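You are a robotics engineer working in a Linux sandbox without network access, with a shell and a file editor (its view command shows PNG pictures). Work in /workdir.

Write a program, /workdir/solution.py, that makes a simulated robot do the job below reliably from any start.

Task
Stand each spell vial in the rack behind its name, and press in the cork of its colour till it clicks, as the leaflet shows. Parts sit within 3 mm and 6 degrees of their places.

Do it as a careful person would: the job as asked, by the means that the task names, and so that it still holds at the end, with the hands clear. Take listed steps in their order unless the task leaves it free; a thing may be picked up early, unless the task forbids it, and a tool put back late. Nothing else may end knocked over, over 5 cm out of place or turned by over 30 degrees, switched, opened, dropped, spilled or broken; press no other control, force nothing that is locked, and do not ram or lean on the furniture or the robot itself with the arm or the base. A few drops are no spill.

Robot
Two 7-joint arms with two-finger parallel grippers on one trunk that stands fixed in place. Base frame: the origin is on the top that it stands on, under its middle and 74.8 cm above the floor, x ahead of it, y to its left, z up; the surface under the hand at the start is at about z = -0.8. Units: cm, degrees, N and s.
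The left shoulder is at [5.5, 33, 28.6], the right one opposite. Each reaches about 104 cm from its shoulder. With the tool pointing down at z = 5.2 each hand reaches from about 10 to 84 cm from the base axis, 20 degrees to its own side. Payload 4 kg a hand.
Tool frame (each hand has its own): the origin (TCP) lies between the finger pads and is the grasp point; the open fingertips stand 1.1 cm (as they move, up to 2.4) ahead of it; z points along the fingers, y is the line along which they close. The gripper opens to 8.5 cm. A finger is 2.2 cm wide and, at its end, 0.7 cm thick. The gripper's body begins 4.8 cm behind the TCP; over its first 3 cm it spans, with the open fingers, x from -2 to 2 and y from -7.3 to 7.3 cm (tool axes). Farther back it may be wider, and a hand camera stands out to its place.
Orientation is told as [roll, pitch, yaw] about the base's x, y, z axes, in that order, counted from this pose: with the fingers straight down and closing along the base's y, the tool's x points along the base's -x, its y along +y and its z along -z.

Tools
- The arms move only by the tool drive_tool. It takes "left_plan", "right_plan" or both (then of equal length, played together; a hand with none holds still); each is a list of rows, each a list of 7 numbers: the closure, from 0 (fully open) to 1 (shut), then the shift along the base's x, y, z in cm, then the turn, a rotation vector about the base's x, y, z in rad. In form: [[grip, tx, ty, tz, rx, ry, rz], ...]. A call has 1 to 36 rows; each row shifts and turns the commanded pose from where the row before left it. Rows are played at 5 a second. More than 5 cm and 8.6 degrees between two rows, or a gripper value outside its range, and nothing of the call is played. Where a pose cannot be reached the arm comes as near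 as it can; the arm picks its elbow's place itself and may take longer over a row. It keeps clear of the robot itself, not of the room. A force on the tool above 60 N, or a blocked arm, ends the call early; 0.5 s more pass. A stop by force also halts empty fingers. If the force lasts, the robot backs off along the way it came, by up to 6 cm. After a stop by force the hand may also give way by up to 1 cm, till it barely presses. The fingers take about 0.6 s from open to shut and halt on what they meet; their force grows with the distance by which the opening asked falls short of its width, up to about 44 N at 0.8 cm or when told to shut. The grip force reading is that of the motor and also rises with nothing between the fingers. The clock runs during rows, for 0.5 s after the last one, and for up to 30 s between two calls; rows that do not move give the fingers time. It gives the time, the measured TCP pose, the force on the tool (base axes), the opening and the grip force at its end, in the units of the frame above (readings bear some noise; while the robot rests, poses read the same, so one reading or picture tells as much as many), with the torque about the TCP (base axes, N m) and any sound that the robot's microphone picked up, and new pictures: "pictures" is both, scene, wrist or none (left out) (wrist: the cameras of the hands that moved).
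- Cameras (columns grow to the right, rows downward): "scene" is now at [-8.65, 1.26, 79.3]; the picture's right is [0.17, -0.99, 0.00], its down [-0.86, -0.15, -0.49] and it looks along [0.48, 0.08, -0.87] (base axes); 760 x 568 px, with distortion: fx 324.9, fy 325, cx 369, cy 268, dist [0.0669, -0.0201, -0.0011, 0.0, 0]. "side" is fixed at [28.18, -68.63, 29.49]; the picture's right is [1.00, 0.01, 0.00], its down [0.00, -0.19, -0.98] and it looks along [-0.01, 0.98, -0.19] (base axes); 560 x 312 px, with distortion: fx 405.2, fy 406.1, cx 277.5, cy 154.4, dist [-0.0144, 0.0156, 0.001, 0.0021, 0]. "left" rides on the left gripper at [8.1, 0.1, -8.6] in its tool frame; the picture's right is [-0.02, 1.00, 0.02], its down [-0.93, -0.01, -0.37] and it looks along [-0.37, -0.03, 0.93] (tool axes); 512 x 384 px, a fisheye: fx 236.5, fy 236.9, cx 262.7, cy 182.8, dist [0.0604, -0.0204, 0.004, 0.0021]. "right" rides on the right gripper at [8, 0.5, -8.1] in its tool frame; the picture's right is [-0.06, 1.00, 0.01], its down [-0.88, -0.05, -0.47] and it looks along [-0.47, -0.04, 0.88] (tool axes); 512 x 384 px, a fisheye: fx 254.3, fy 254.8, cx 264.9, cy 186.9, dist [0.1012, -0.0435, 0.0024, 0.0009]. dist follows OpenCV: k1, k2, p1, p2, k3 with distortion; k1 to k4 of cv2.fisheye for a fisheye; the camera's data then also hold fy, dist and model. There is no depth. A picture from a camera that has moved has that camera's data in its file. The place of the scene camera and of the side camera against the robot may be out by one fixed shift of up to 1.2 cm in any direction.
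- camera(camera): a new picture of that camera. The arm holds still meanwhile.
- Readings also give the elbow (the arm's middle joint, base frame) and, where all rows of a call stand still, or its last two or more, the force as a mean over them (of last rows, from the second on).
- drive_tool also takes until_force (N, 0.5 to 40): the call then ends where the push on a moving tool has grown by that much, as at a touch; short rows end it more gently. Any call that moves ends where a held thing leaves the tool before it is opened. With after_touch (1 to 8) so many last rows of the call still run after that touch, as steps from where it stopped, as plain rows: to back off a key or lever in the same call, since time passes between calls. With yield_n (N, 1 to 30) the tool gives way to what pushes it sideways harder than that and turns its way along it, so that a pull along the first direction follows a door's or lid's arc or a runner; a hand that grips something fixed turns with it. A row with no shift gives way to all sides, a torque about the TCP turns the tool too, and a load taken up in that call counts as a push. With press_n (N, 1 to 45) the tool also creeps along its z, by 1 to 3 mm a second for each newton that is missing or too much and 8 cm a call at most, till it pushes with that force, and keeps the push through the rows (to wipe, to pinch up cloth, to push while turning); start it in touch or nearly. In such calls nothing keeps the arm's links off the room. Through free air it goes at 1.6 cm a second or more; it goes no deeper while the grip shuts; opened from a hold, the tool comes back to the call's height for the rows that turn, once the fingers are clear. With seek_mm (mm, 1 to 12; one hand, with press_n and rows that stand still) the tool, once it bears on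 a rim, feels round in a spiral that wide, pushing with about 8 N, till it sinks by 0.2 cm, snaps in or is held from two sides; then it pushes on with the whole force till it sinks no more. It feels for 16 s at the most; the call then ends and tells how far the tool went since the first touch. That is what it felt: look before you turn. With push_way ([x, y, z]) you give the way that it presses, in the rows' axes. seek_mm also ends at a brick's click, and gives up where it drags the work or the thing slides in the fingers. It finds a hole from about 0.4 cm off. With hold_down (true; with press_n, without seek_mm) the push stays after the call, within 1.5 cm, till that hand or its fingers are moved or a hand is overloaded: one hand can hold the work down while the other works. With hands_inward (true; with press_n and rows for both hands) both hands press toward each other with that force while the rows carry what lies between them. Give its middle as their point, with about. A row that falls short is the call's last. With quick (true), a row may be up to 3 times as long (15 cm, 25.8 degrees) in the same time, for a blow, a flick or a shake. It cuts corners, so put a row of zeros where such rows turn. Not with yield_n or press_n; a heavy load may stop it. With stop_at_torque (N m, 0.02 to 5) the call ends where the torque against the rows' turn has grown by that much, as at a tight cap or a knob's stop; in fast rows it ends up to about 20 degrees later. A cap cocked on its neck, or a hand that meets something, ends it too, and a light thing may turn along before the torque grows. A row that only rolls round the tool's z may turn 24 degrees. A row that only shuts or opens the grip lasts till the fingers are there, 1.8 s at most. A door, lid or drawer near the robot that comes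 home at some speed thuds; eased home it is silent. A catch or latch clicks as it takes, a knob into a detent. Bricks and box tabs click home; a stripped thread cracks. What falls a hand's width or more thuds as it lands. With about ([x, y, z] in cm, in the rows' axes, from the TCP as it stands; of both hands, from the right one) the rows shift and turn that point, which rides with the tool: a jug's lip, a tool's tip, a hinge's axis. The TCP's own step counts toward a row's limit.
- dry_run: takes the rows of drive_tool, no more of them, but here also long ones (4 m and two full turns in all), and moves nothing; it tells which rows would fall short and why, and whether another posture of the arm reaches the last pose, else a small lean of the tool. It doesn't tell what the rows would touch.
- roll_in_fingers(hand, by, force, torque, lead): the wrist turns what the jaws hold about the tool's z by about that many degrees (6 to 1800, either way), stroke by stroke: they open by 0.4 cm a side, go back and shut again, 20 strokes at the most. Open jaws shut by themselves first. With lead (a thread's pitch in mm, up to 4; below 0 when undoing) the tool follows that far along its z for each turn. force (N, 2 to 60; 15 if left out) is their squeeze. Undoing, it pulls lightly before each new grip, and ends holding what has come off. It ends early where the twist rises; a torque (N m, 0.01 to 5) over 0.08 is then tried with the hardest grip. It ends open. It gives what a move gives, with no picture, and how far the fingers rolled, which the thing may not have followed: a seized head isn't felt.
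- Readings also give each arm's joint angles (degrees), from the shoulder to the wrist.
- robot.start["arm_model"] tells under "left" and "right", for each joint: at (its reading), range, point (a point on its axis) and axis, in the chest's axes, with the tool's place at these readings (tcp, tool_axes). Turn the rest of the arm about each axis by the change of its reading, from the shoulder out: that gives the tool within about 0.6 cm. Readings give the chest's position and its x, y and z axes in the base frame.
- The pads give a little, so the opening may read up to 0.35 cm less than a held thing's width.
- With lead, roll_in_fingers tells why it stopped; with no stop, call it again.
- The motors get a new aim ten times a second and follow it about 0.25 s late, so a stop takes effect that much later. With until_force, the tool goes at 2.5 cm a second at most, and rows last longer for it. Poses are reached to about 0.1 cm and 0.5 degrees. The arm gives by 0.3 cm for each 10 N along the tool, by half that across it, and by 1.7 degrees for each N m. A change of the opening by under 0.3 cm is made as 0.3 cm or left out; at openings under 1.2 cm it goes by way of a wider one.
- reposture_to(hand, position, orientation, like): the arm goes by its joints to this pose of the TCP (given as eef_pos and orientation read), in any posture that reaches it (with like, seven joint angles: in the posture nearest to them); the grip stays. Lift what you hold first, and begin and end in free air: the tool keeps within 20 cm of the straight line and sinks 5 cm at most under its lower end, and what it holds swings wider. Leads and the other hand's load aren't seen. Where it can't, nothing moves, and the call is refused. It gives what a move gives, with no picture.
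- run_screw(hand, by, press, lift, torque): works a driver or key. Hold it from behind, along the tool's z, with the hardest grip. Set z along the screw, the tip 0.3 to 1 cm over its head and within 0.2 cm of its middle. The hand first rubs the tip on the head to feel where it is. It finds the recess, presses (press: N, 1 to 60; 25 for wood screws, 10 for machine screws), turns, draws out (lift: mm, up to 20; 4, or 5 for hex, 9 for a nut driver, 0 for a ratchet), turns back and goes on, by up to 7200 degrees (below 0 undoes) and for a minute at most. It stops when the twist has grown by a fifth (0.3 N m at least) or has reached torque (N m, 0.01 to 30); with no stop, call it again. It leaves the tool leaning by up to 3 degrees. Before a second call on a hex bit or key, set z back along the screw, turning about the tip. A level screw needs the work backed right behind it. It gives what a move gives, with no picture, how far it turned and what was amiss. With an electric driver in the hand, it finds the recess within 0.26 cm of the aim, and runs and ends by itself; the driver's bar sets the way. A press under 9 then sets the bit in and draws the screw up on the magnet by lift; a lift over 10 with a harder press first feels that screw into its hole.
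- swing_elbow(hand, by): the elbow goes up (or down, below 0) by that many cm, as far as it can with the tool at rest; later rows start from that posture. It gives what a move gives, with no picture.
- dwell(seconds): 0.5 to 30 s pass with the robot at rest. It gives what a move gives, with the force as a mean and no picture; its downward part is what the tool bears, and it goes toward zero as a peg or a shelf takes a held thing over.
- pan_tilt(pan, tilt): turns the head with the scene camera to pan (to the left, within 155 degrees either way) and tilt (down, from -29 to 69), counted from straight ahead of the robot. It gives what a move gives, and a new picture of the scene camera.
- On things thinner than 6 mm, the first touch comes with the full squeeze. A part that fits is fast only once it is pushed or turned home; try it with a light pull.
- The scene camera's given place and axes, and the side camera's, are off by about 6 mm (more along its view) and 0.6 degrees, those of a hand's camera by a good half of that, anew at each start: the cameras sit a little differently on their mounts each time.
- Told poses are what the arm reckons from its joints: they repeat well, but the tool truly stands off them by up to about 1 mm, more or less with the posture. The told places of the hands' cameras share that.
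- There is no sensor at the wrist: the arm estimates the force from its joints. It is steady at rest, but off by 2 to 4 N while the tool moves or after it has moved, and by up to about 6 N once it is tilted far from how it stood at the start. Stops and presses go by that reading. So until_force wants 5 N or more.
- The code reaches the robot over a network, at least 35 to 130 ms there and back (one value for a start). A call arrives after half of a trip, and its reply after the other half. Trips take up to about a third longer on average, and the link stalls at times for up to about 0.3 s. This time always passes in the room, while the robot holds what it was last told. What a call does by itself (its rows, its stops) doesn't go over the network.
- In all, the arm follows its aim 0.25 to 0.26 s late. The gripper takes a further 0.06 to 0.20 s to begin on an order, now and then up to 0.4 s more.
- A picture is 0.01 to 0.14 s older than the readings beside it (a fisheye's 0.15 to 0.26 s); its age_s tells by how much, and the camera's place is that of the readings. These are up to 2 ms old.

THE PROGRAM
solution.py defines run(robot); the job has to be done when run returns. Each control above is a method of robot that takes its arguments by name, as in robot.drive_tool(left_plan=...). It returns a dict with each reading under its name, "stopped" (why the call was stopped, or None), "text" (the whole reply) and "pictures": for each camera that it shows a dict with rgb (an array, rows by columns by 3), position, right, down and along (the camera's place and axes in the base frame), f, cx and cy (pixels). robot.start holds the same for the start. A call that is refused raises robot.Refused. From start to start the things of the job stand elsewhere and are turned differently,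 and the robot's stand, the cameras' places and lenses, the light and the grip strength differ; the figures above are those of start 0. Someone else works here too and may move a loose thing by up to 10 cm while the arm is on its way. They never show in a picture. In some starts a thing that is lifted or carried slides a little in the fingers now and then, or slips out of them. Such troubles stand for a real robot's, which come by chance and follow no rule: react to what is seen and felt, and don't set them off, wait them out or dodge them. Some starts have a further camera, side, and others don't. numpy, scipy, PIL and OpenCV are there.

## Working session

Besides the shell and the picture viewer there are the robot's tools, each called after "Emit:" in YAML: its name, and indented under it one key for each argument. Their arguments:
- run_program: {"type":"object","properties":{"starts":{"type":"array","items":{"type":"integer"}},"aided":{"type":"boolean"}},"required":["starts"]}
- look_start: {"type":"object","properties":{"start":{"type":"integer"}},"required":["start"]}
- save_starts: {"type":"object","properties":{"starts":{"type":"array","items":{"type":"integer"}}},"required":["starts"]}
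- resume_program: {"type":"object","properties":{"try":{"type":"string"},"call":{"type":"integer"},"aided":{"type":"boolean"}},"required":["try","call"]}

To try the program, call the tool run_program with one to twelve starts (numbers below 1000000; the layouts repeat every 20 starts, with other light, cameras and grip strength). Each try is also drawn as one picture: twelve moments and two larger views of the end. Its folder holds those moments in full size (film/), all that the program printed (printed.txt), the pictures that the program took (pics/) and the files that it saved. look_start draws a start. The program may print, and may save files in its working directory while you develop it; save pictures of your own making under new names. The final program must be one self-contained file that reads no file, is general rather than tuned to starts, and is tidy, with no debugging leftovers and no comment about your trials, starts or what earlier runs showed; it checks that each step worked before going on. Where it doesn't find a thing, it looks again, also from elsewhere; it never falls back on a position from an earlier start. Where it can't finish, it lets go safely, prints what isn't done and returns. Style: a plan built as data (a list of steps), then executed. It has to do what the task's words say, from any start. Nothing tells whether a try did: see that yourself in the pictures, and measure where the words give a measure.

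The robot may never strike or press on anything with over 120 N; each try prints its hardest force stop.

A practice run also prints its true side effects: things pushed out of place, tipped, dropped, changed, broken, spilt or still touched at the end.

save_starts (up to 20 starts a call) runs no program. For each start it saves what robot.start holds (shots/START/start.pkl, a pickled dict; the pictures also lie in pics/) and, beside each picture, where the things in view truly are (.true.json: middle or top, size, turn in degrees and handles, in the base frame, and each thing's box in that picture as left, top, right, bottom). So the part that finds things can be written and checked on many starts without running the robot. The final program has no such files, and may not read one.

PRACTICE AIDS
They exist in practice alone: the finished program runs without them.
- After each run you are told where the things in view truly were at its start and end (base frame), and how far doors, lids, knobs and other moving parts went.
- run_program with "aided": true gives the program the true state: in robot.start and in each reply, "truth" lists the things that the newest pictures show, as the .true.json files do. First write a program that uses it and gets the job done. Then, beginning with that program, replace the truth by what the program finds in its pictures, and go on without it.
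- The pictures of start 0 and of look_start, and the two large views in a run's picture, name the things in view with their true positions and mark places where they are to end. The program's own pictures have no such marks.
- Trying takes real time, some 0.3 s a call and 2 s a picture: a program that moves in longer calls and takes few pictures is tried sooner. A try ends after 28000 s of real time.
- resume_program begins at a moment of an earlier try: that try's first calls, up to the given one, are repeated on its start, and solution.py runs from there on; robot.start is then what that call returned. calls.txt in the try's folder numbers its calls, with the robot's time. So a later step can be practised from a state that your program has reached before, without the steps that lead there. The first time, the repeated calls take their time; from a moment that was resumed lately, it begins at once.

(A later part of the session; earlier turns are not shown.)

View /workdir/pics/m.png

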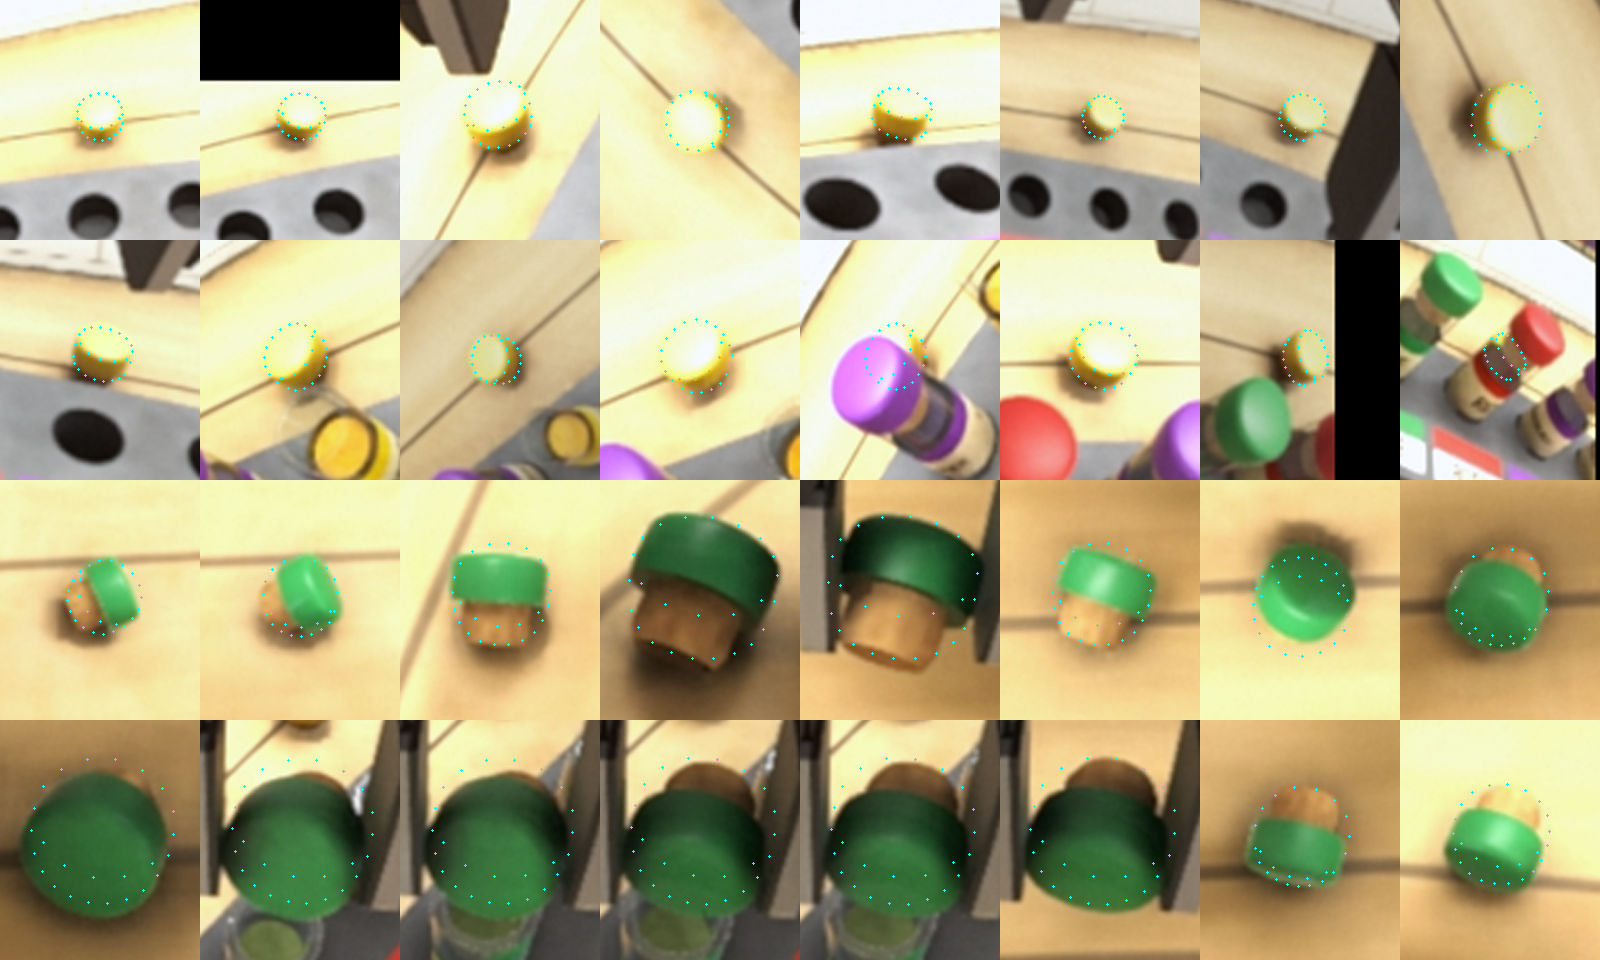

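```bash
cd /workdir && wc -l src/*.py dev/*.py && cat src/10_head.py src/20_camera.py
```

```text
   175 src/10_head.py
   229 src/20_camera.py
   165 src/30_parts.py
   303 src/40_motion.py
   266 src/50_bench.py
   339 src/60_job.py
   176 dev/aided.py
    27 dev/b1.py
     8 dev/b2.py
    12 dev/b3.py
    38 dev/base.py
    17 dev/bench_mk.py
    15 dev/c1.py
    14 dev/c2.py
    27 dev/c3.py
    43 dev/c4.py
    15 dev/c5.py
    20 dev/c6.py
     7 dev/c7.py
    16 dev/c8.py
     7 dev/c9.py
    37 dev/cam.py
    29 dev/d1.py
    21 dev/d2.py
    23 dev/d3.py
     9 dev/d4.py
     9 dev/d5.py
    13 dev/data.py
    30 dev/exp_press.py
   124 dev/harness.py
    50 dev/lib.py
     9 dev/mkcal.py
    12 dev/mont.py
    38 dev/p1.py
    17 dev/p2.py
     9 dev/p3.py
     7 dev/p4.py
    34 dev/patch1.py
    12 dev/t1.py
    44 dev/t2.py
    27 dev/t3.py
    15 dev/t4.py
    12 dev/t5.py
  2500 total
"""Stand six spell vials in their rack and press in their corks. Units: cm, degrees, N."""
import copy
import functools
import itertools
from collections import defaultdict, namedtuple
from contextlib import suppress
from dataclasses import dataclass, field, replace

import cv2
import numpy as np
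from scipy.optimize import least_squares, linear_sum_assignment
from scipy.spatial import Delaunay, KDTree
from scipy.spatial.transform import Rotation

# ---------------------------------------------------------------- the kit

COLOUR_OF = {"salt": "black", "ash": "white", "sage": "green",
             "rose": "red", "lavender": "purple", "marigold": "yellow"}
NAMES = list(COLOUR_OF)

Item = namedtuple("Item", "name kind")
VIALS, CORKS = ([Item(name, kind) for name in NAMES] for kind in ("vial", "cork"))

# Heights count from a part's foot. Its core is the middle of its coloured band or cap.
HEIGHT = {"vial": 7.5, "cork": 2.4}
CORE = {"vial": 5.2, "cork": 1.75}
RADIUS = {"vial": 1.25, "cork": 1.3}
SINK = {"vial": 2.6, "cork": 1.1}

# The rack's frame lies in the middle of its top: u along the holes, v from the names to the holes.
RACK_HALF, RACK_HEIGHT = (16.0, 4.25), 3.6
HOLE_U, HOLE_V, HOLE_RADIUS = np.arange(-12.5, 13, 5), 1.6, 1.3
LABEL_HALF, NAME_V, PATCH_V = 2.2, (-3.7, -2.1), (-2.0, -0.9)
LEAFLET_HALF, LEAFLET_SLOPE, LEAFLET_LEAN, LEAFLET_DEPTH = 21.0, 29.7, 28.0, 19.0


class Trouble(Exception):
    """A step did not go as planned."""


def title(item):
    return f"the {item.name if item.kind == 'vial' else COLOUR_OF[item.name]} {item.kind}"


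# ---------------------------------------------------------------- geometry

UP, LEVEL = np.eye(3)[2], np.eye(3)[:2]


def wrap(angle):
    return (angle + 180.0) % 360.0 - 180.0


def heading(yaw):
    return np.array([np.cos(np.radians(yaw)), np.sin(np.radians(yaw)), 0.0])


def bearing(vector):
    return float(np.degrees(np.arctan2(vector[1], vector[0])))


def unit(vectors):
    return vectors / (np.linalg.norm(vectors, axis=-1, keepdims=True) + 1e-12)


def angle_between(a, b):
    return float(np.degrees(np.arccos(np.clip(unit(a) @ unit(b), -1, 1))))


def apart(a, b):
    """Distance as seen from above."""
    return np.linalg.norm(a[..., :2] - b[..., :2], axis=-1)


def spread(reach, step):
    """Even steps from about -reach to reach."""
    return step * np.arange(-round(reach / step), round(reach / step) + 1)


def spheres_at(centres, radius):
    """Rows of x, y, z and radius."""
    centres = np.reshape(centres, (-1, 3))
    return np.c_[centres, np.full(len(centres), radius)]


def by_cost(options):
    """Options (cost, ...) that are possible, the cheapest first."""
    return sorted((option for option in options if option[0] < np.inf), key=lambda option: option[0])


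@dataclass
class Frame:
    """A level frame: u points along its yaw, v to the left of that."""
    origin: np.ndarray
    yaw: float

    def at(self, u, v, w=0.0):
        u, v, w = (np.asarray(a, float)[..., None] for a in (u, v, w))
        return self.origin + u * heading(self.yaw) + v * heading(self.yaw + 90) + w * UP

    def local(self, points):
        offset = points - self.origin
        return offset @ heading(self.yaw), offset @ heading(self.yaw + 90)


@dataclass
class Part:
    """Where a vial or a cork is: its core, and its axis from foot to top."""
    kind: str
    core: np.ndarray
    axis: np.ndarray = field(default_factory=UP.copy)

    def at(self, height):
        return self.core + (np.asarray(height, float)[..., None] - CORE[self.kind]) * self.axis

    @property
    def lean(self):
        """0 if it stands, 90 if it lies, 180 if it is upside down."""
        return 90 * round(angle_between(self.axis, UP) / 90)

    def spheres(self):
        """A row of spheres along the axis, and small ones round the rim."""
        height, radius = HEIGHT[self.kind], RADIUS[self.kind]
        across = np.linalg.svd(self.axis[None])[2][1:]
        ring = np.array([heading(yaw)[:2] for yaw in range(0, 360, 45)]) @ across
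        return np.vstack([spheres_at(self.at(np.linspace(0.6, height - radius, int(height))), radius + 0.05),
                          spheres_at(self.at(height - 0.35) + (radius - 0.3) * ring, 0.4)])


def rest_height(kind, lean):
    """How high a part's core is above what it rests on."""
    return {0: CORE[kind], 90: RADIUS[kind], 180: HEIGHT[kind] - CORE[kind]}[lean]


@dataclass
class Pose:
    """A pose of the TCP: tilted about the line along which the fingers close, then turned."""
    pos: np.ndarray
    yaw: float
    tilt: float = 0.0
    roll: float = 0.0

    @property
    def turn(self):
        return Rotation.from_euler("xyz", [self.roll, self.tilt, self.yaw], degrees=True)

    @property
    def axes(self):
        """The tool's x, y and z as columns."""
        angles = np.radians([self.roll, self.tilt, self.yaw])
        (cr, cp, cy), (sr, sp, sy) = np.cos(angles), np.sin(angles)
        return np.array([[-cy * cp, cy * sp * sr - sy * cr, -cy * sp * cr - sy * sr],
                         [-sy * cp, sy * sp * sr + cy * cr, cy * sr - sy * sp * cr],
                         [sp, cp * sr, -cp * cr]])

    def shifted(self, shift):
        return replace(self, pos=self.pos + shift)

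    def raised(self, height):
        return self.shifted(height * UP)

    def backed(self, distance):
        return self.shifted(-distance * self.axes[:, 2])

    def to_base(self, part):
        return Part(part.kind, self.pos + self.axes @ part.core, self.axes @ part.axis)

    def to_tool(self, part):
        return Part(part.kind, (part.core - self.pos) @ self.axes, part.axis @ self.axes)

    def bringing(self, load, place):
        """The same turn of the hand, with the core of its load at a place."""
        return self.shifted(place - self.to_base(load).core)


# ---------------------------------------------------------------- pictures

PLAIN_STEP = 0.3        # a step in tone that is plain to see


@dataclass
class Camera:
    """How a camera differs from its data: shift and turn on its mount, and gains against its cast."""
    mount: np.ndarray = field(default_factory=lambda: np.zeros(6))
    gains: np.ndarray = field(default_factory=lambda: np.ones(3, np.float32))


class View:
    """A picture, and where points of the room show in it."""

    def __init__(self, picture, camera):
        self.camera, self.raw = camera, np.array(picture["rgb"], np.float32)
        self.grey = cv2.GaussianBlur(self.raw.mean(2), (0, 0), 0.6)
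        self.told_place = np.array(picture["position"], float)
        self.told_turn = Rotation.from_matrix(
            np.transpose([picture["right"], picture["down"], picture["along"]]))
        self.focal = np.array([picture["f"], picture["fy"]])
        self.centre = np.array([picture["cx"], picture["cy"]])
        self.dist, self.fisheye = np.array(picture["dist"]), picture["model"] == "fisheye"
        lit = cv2.convexHull(cv2.findNonZero(np.uint8(cv2.blur(self.grey, (5, 5)) > 30)))
        self.clear = cv2.erode(cv2.fillConvexPoly(0 * self.grey, lit, 1), np.ones((9, 9)))
        self.remount()

    def remount(self):
        shift, turn = np.split(self.camera.mount, 2)
        self.place = self.told_place + self.told_turn.apply(shift)
        self.axes = (self.told_turn * Rotation.from_rotvec(turn, degrees=True)).as_matrix()

    def project(self, points):
        x, y, z = np.moveaxis((points - self.place) @ self.axes, -1, 0)
        k = self.dist
        if self.fisheye:
            radius = np.hypot(x, y) + 1e-9
            angle = np.minimum(np.arctan2(radius, z), 1.45)
            gain = angle * np.polyval([*k[::-1], 1], angle ** 2) / radius
            return np.stack([x * gain, y * gain], -1) * self.focal + self.centre
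        z = np.maximum(z, 0.6 * np.hypot(x, y))
        x, y = x / z, y / z
        square = x * x + y * y
        gain = np.polyval([k[4], k[1], k[0], 1], square) + 2 * (k[2] * y + k[3] * x)
        bent = np.stack([x * gain + k[3] * square, y * gain + k[2] * square], -1)
        return bent * self.focal + self.centre

    def scale(self, points):
        """Pixels for each cm."""
        return self.focal[0] / np.linalg.norm(points - self.place, axis=-1)

    def hide(self, corners):
        """Mark what lies behind a convex body as not shown."""
        cv2.fillConvexPoly(self.clear, cv2.convexHull(np.int32(self.project(corners))), 0)

    def without(self, spheres):
        """The same view, less the parts where bodies made of spheres show."""
        view, centres = copy.copy(self), spheres[:, :3]
        view.clear = self.clear.copy()
        for pixel, radius in zip(self.project(centres), 1.1 * spheres[:, 3] * self.scale(centres)):
            cv2.circle(view.clear, tuple(map(int, pixel)), int(radius) + 1, 0, -1)
        return view

    def shows(self, points):
        return read(self.clear, self.project(points))

    def colours(self, points):
        return read(self.raw, self.project(points)) * self.camera.gains

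    def oddness(self):
        """How much each pixel stands out from its wider surroundings."""
        ground = np.float32(cv2.medianBlur(np.uint8(self.raw), 81))
        return cv2.GaussianBlur(contrast(self.raw, ground), (0, 0), 2.5)


def read(image, pixels):
    """An image's values at any array of pixel places; zero outside it."""
    flat = pixels.reshape(-1, 2).astype(np.float32)
    sheet = np.pad(flat, ((0, 1024 - len(flat) % 1024), (0, 0))).reshape(-1, 1024, 2)
    values = cv2.remap(image, sheet, None, cv2.INTER_LINEAR).reshape(-1, *image.shape[2:])
    return values[:len(flat)].reshape(pixels.shape[:-1] + image.shape[2:])


def tone(colours):
    return np.log(colours + 20)


def contrast(a, b, plain_step=PLAIN_STEP):
    """How clearly two colours differ, from 0 to 1."""
    square = ((tone(a) - tone(b)) ** 2).sum(-1)
    return square / (square + plain_step ** 2)


def find_edges(view, points, tangents, reach):
    """Look within a reach of model edges for steps from dark (right) to bright (left).

    Gives which were found, and for these the pixel places and the normals.
    """
    pixels = view.project(points)
    normals = unit(view.project(points + 0.01 * tangents) - pixels)[:, ::-1] * [1, -1]
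    span = np.maximum(reach * view.scale(points), 2.0)
    offsets = np.linspace(-1, 1, 41)[:, None] * (span[:, None] * normals)[:, None]
    places = pixels[:, None] + offsets
    bright, dark = (read(view.grey, places + side * normals[:, None]) for side in (1, -1))
    steps = bright - dark
    best, rows = steps.argmax(1), np.arange(len(points))
    strong = steps[rows, best] > 6 + 0.1 * dark[rows, best]
    found = strong & (best > 0) & (best < 40) & (read(view.clear, places).min(1) > 0.99)
    close = np.linalg.norm(offsets - offsets[rows, best, None], axis=2) < 1.5
    weights = np.maximum(steps - 0.7 * steps[rows, best, None], 0) * close + 1e-9
    peaks = (places * weights[..., None]).sum(1) / weights.sum(1)[:, None]
    return found, peaks[found], normals[found]


# ---------------------------------------------------------------- the rack and the leaflet


def rack_edges():
    """The edges on the rack's top as rows of u, v and the way along them, the brighter side left."""
    edges = []
    for u in HOLE_U:
        for cos, sin, _ in map(heading, range(0, 360, 20)):
            edges.append((u + HOLE_RADIUS * cos, HOLE_V + HOLE_RADIUS * sin, sin, -cos))
        for along in u + np.linspace(-1.7, 1.7, 5):
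            edges += [(along, NAME_V[0], 1, 0), (along, PATCH_V[1], -1, 0)]
        for v in np.linspace(NAME_V[0] + 0.3, NAME_V[1] - 0.25, 4):
            edges += [(u + LABEL_HALF, v, 0, 1), (u - LABEL_HALF, v, 0, -1)]
    return np.array(edges)


def rack_sketch(u, v):
    """How bright the rack and the table round it are, seen from above."""
    off = np.abs(u[..., None] - HOLE_U).min(-1)
    sketch = np.where((np.abs(u) < RACK_HALF[0]) & (np.abs(v) < RACK_HALF[1]), 0.3, 0.55)
    sketch[np.hypot(off, v - HOLE_V) < HOLE_RADIUS] = 0.1
    sketch[(off < LABEL_HALF) & (NAME_V[0] < v) & (v < PATCH_V[1])] = 0.5
    sketch[(off < LABEL_HALF) & (NAME_V[0] < v) & (v < NAME_V[1])] = 0.85
    return cv2.GaussianBlur(np.float32(sketch), (0, 0), 0.7)


def spot_rack(view, near, reach, turns, cell=0.25):
    """The best match (score, frame) of the rack's sketch within a reach of a frame."""
    def grid(margin):
        return np.meshgrid(spread(17 + margin, cell), spread(4 + margin, cell))

    def crisp(image):
        """Brings out what repeats from hole to hole."""
        return image - 0.7 * cv2.blur(image, (round(5 / cell), 1))

    sketch, area, best = crisp(rack_sketch(*grid(0))), grid(reach), (0.0, near)
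    grey = (view.grey - np.median(view.grey)) * view.clear
    for turn in turns:
        frame = Frame(near.origin, near.yaw + turn)
        from_above = crisp(read(grey, view.project(frame.at(*area))))
        from_above[:, ::2] += 3     # keeps the correlation defined where the picture is blank
        scores = cv2.matchTemplate(from_above, sketch, cv2.TM_CCOEFF_NORMED)
        _, score, _, corner = cv2.minMaxLoc(scores)
        if score > best[0]:
            best = score, Frame(frame.at(*(cell * np.array(corner) - reach)), frame.yaw)
    return best


def fit_rack(views, rack, reaches, cameras=()):
    """Fit the rack's edges; with cameras, also its height and how they sit on their mounts.

    Gives the rack's frame and, for each view, the count of edges that agree.
    """
    def unpack(values):
        for camera, mount in zip(cameras, values[5:].reshape(-1, 6)):
            camera.mount = mount.copy()
        for view in views:
            view.remount()
        return Frame(rack.origin + values[:3] * [1, 1, bool(cameras)], rack.yaw + values[3])

    def misses(values):
        points, bleed = unpack(values).at(*edges[:2]), values[4]
        return [((view.project(points[found]) - pixels) * normals).sum(1) - bleed
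                for view, (found, pixels, normals) in zip(views, seen)]

    edges, values = rack_edges().T, np.concatenate([np.zeros(5)] + [c.mount for c in cameras])
    for reach in reaches:
        frame = unpack(values)
        seen = [find_edges(view, frame.at(*edges[:2]), frame.at(*edges[2:]) - frame.origin, reach)
                for view in views]
        values = least_squares(lambda guess: np.concatenate(misses(guess) + [0.3 * guess]), values,
                               loss="cauchy", f_scale=2.5 * reach, max_nfev=30).x
    return unpack(values), [int((np.abs(miss) < 0.8).sum()) for miss in misses(values)]


def rack_spheres(rack):
    top = rack.at(*np.meshgrid(np.linspace(-15.5, 15.5, 32), np.linspace(-3.75, 3.75, 7)), -0.55)
    sides = rack.at(*np.meshgrid(np.linspace(-14.5, 14.5, 20), [-2.7, 0, 2.7]), -2.2)
    return np.vstack([spheres_at(top, 0.7), spheres_at(sides, 1.6)])


def leaflet_points(leaflet, across, along):
    """Points on the leaflet's face, whose frame lies in the middle of its lower edge."""
    lean = np.radians(LEAFLET_LEAN)
    return leaflet.at(across, along * np.sin(lean), along * np.cos(lean))


def leaflet_spheres(leaflet):
    grid = np.meshgrid(np.linspace(-LEAFLET_HALF, LEAFLET_HALF, 22), np.linspace(0, LEAFLET_SLOPE, 15))
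    return spheres_at(leaflet_points(leaflet, *grid), 1.2)


def spot_leaflet(views, near, reach, turns, cell):
    """The best match (score, frame) of the leaflet's white border within a reach of a frame."""
    def border(inset):
        across, along = np.linspace(-19, 19, 14), np.linspace(2, LEAFLET_SLOPE - 2, 10)
        return np.transpose([*itertools.product(across, (inset, LEAFLET_SLOPE - inset)),
                             *itertools.product((inset - LEAFLET_HALF, LEAFLET_HALF - inset), along)])

    origins = near.at(*np.meshgrid(spread(reach, cell), spread(reach, cell))).reshape(-1, 1, 3)
    best = 0.0, near
    for turn in turns:
        frames, scores = Frame(origins, near.yaw + turn), 0
        inside, outside = (leaflet_points(frames, *border(inset)) for inset in (0.5, -0.6))
        for view in views:
            step = view.colours(inside).min(-1) - view.colours(outside).min(-1)
            votes = np.tanh(step / 50) * view.shows(inside) * view.shows(outside)
            scores = scores + votes.mean(1) / len(views)
        if scores.max() > best[0]:
            best = scores.max(), Frame(origins[scores.argmax(), 0], frames.yaw)
    return best
```

```bash
cd /workdir && cat src/30_parts.py
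```

```text
# ---------------------------------------------------------------- vials and corks in pictures

# Each surface's colour in shade, in plain light and in strong light, with the rack as grey.
SHADES = {
    "black": [(20, 17, 14), (52, 46, 41), (105, 98, 94)],
    "white": [(120, 110, 94), (200, 190, 172), (252, 252, 252)],
    "green": [(12, 36, 12), (48, 112, 52), (112, 210, 119)],
    "red": [(80, 20, 18), (175, 42, 42), (245, 94, 105)],
    "purple": [(48, 24, 48), (105, 50, 120), (184, 105, 231)],
    "yellow": [(105, 76, 14), (215, 180, 40), (255, 250, 160)],
    "salt": [(38, 35, 34), (66, 60, 55), (100, 94, 88)],
    "ash": [(86, 76, 66), (140, 134, 120), (217, 214, 206)],
    "sage": [(56, 60, 36), (90, 94, 66), (135, 145, 105)],
    "rose": [(88, 52, 46), (140, 70, 74), (205, 82, 92)],
    "lavender": [(68, 57, 64), (102, 88, 112), (165, 145, 190)],
    "marigold": [(105, 70, 40), (180, 125, 55), (255, 200, 90)],
    "ring": [(45, 42, 38), (85, 76, 66), (135, 118, 98)],
    "paper": [(120, 100, 74), (190, 168, 130), (252, 248, 225)],
    "plug": [(90, 58, 34), (180, 125, 75), (245, 205, 150)],
}
FAIR_SCORE = {"vial": 0.62, "cork": 0.76}   # what a part in plain sight scores before scaling
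CAMOUFLAGE = 0.6        # how much fainter an edge may be where the ground has the surface's colour


@functools.cache
def likeness_table(surface, name):
    """How much each colour (in steps of 4) looks like a surface of a named part, from 0 to 1."""
    ramps = [np.array(SHADES[{"colour": COLOUR_OF[name], "powder": name}.get(surface, surface)])]
    if surface == "ring":       # it is thin, so the powder beside it may tint it
        ramps.append(0.7 * ramps[0] + 0.3 * np.array(SHADES[name]))
    levels = np.arange(2, 256, 4, dtype=np.float32)
    tones, least = tone(np.stack(np.meshgrid(levels, levels, levels, indexing="ij"), -1)), np.inf
    for dark, plain, bright in ramps:
        for shade in tone(np.r_[np.linspace(dark, plain, 5), np.linspace(plain, bright, 5)[1:]]):
            off, leeway = tones - np.float32(shade), 0.045 + 0.2 * shade.std()
            least = np.minimum(least, off.var(-1) / leeway ** 2 + off.mean(-1) ** 2 / 0.25 ** 2)
    return np.float32(np.exp(-least / 2))


def likeness(colours, surface, name):
    steps = np.minimum(colours, 255).astype(np.uint8) // 4
    return likeness_table(surface, name)[tuple(np.moveaxis(steps, -1, 0))]


@functools.cache
def outline(kind):
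    """A part's edges as seen from any side, grouped by the surface that they bound.

    Each row holds height, radius, the place round the axis (0 faces the eye, 1 is the flank,
    2 the back), the way into the surface (up, outward), the surface's depth, and how much the
    edge counts: always, when seen from above, and when seen from the side.
    """
    def arc(height, radius, places, way, depth, counts):
        return [(height, radius, place, *way, depth, *counts) for place in places]

    def flanks(heights, radius, counts):
        return [row for h in heights for row in arc(h, radius, (-1, 1), (0, -1), 0.5, counts)]

    front, back, side = np.linspace(-0.7, 0.7, 5), np.linspace(1.1, 2.9, 9), (-0.6, 0, 2.5)
    if kind == "vial":
        edges = {"ring": arc(5.57, 1.24, back, (-1, -1), 0.1, (0, 3, 0)),
                 "powder": arc(5.55, 0.93, np.linspace(0, 3.5, 8), (0, -1), 0.5, (-0.5, 2, 0))
                 + flanks((0.8, 1.5, 2.1), 0.92, (-0.8, 0, 2)),
                 "colour": arc(5.55, 1.24, front, (-1, 0), 0.35, side)
                 + arc(4.8, 1.24, front[::2], (1, 0), 0.35, side) + flanks([5.2], 1.24, side),
                 "paper": arc(2.9, 1.24, front, (1, 0), 0.4, side) + flanks((3.2, 4.4), 1.24, side)}
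    else:
        edges = {"colour": arc(2.15, 1.25, back, (-1, -1), 0.5, (-0.3, 4, 0))
                 + arc(2.3, 1.1, front, (-1, 0), 0.5, (1.3, -4, 0))
                 + arc(2.2, 1.22, front, (1, -1), 0.5, (0, 0.7, 0))
                 + arc(1.1, 1.27, back - 2, (1, -1), 0.5, (1, 5, 0))
                 + arc(1.1, 1.27, back, (1, -1), 0.2, (-1.5, -4, 0)) + flanks([1.7], 1.3, side),
                 "plug": arc(0, 0.8, back[::2], (1, -1), 0.5, (0, -5, 0))
                 + flanks((0.3, 0.7), 0.87, (-0.5, -1.5, 1.5))}
    return {surface: np.array(rows) for surface, rows in edges.items()}


def probes(eye, feet, axes, edges, step):
    """For each pose and edge: points just inside, deeper in and just outside, and the edge's weight."""
    height, radius, place, up, outward, depth, always, above, aside = edges.T[..., None]
    axes = axes[:, None]
    centres = feet[:, None] + height * axes
    sight = unit(eye - centres)
    steep = (sight * axes).sum(-1, keepdims=True)
    flat, toward = np.sqrt(1.000001 - steep ** 2), unit(sight - steep * axes)
    off_axis = flat * np.linalg.norm(eye - centres, axis=-1, keepdims=True)
    angle = place * np.pi / 2
    angle = angle - np.arcsin(np.minimum(radius / off_axis, 0.8)) * np.sin(angle)
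    radial = np.cos(angle) * toward + np.sin(angle) * np.cross(axes, toward)
    points, inward = centres + radius * radial, unit(up * axes + outward * radial)
    stretch = step / np.sqrt(np.maximum(1 - (inward * sight).sum(-1, keepdims=True) ** 2, 0.06))
    depths = np.array([np.minimum(stretch, depth), np.minimum(2 * stretch, 1.3 * depth), -stretch])
    return points + depths * inward, np.clip(always + above * steep + aside * flat, 0, 1)[..., 0]


def pooled(verdicts):
    """The mean of several pictures' (scores, say); a score that is barely backed counts less."""
    return sum(score * say for score, say in verdicts) / np.hypot(sum(say for _, say in verdicts), 4.0)


def rate(views, kind, names, cores, axes, step=0.25):
    """How well pictures bear out poses of a part, for each name and pose: about 1 for a true one."""
    verdicts = []
    for view in views:
        total, seen, whole = 0, 1e-6, 0
        probe_step = max(step, 1.3 / view.scale(cores).max())
        for surface, edges in outline(kind).items():
            points, weights = probes(view.place, cores - CORE[kind] * axes, axes, edges, probe_step)
            colours, shown = view.colours(points), weights * view.shows(points[0])
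            inside, deeper, outside = np.stack([likeness(colours, surface, name) for name in names], 1)
            plain_step = PLAIN_STEP * (1 - CAMOUFLAGE * outside)
            votes = contrast(colours[0], colours[2], plain_step) * np.maximum(inside, deeper)
            total = total + np.sqrt(shown.sum(-1) * (shown * votes).sum(-1))
            seen, whole = seen + shown.sum(-1), whole + weights.sum(-1)
        verdicts.append(((total / seen) ** 2, view.scale(cores) * np.clip(2 * seen / whole - 1, 0, 1)))
    return pooled(verdicts) / FAIR_SCORE[kind]


def ratings(views, part):
    return dict(zip(NAMES, rate(views, part.kind, NAMES, part.core[None], part.axis[None])[:, 0]))


def beliefs(views, part):
    """A part's ratings, with 0 for the names that another one clearly beats."""
    scores = ratings(views, part)
    return {name: score * (score > 0.8 * max(scores.values())) for name, score in scores.items()}


def all_pairs(cores, axes):
    return np.repeat(cores, len(axes), 0), np.tile(axes, (len(cores), 1))


def refine(views, part, name, reach, ways=LEVEL):
    """Shift a part along some ways to where it fits best; one that lies is also turned."""
    for step in (0.3, 0.1, 0.03):
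        shifts = np.array(list(itertools.product(spread(reach, step), repeat=len(ways)))) @ ways
        turns = np.outer(spread(50 * step * (part.lean == 90), 25 * step), UP)
        axes = Rotation.from_rotvec(turns, degrees=True).apply(part.axis)
        cores, axes = all_pairs(part.core + shifts, axes)
        scores = rate(views, part.kind, [name], cores, axes, step)[0]
        weights = np.maximum(scores - 0.93 * scores.max(), 0) + 1e-9
        weights *= np.linalg.norm(cores - cores[scores.argmax()], axis=1) < 3.5 * step
        part, reach = Part(part.kind, weights @ cores / weights.sum(), unit(weights @ axes)), 1.4 * step
    return part


def sightings(views, kind, names, spots, lean):
    """Parts that may rest on some of the spots, with a given lean, as the pictures show them."""
    cores = spots + rest_height(kind, lean) * UP
    promise = []
    for view in views:
        colours = view.colours(cores)
        like = np.max([likeness(colours, s, n) for s in outline(kind) for n in names], axis=0)
        promise.append((read(view.oddness, view.project(cores)) * (0.3 + like),
                        view.scale(cores) * view.shows(cores)))
    axes = [heading(yaw) for yaw in range(0, 360, 15)] if lean == 90 else [UP * np.cos(np.radians(lean))]
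    cores, axes = all_pairs(cores[np.argsort(-pooled(promise))[:700 if lean == 90 else 3000]], axes)
    scores, found = rate(views, kind, names, cores, axes, 0.3), []
    while scores.max(initial=0) > 0.3 and len(found) < len(names) + 3:
        name, best = np.unravel_index(scores.argmax(), scores.shape)
        found.append(refine(views, Part(kind, cores[best], axes[best]), names[name], 0.3))
        scores[:, apart(cores, cores[best]) < 2] = 0
    return found
```

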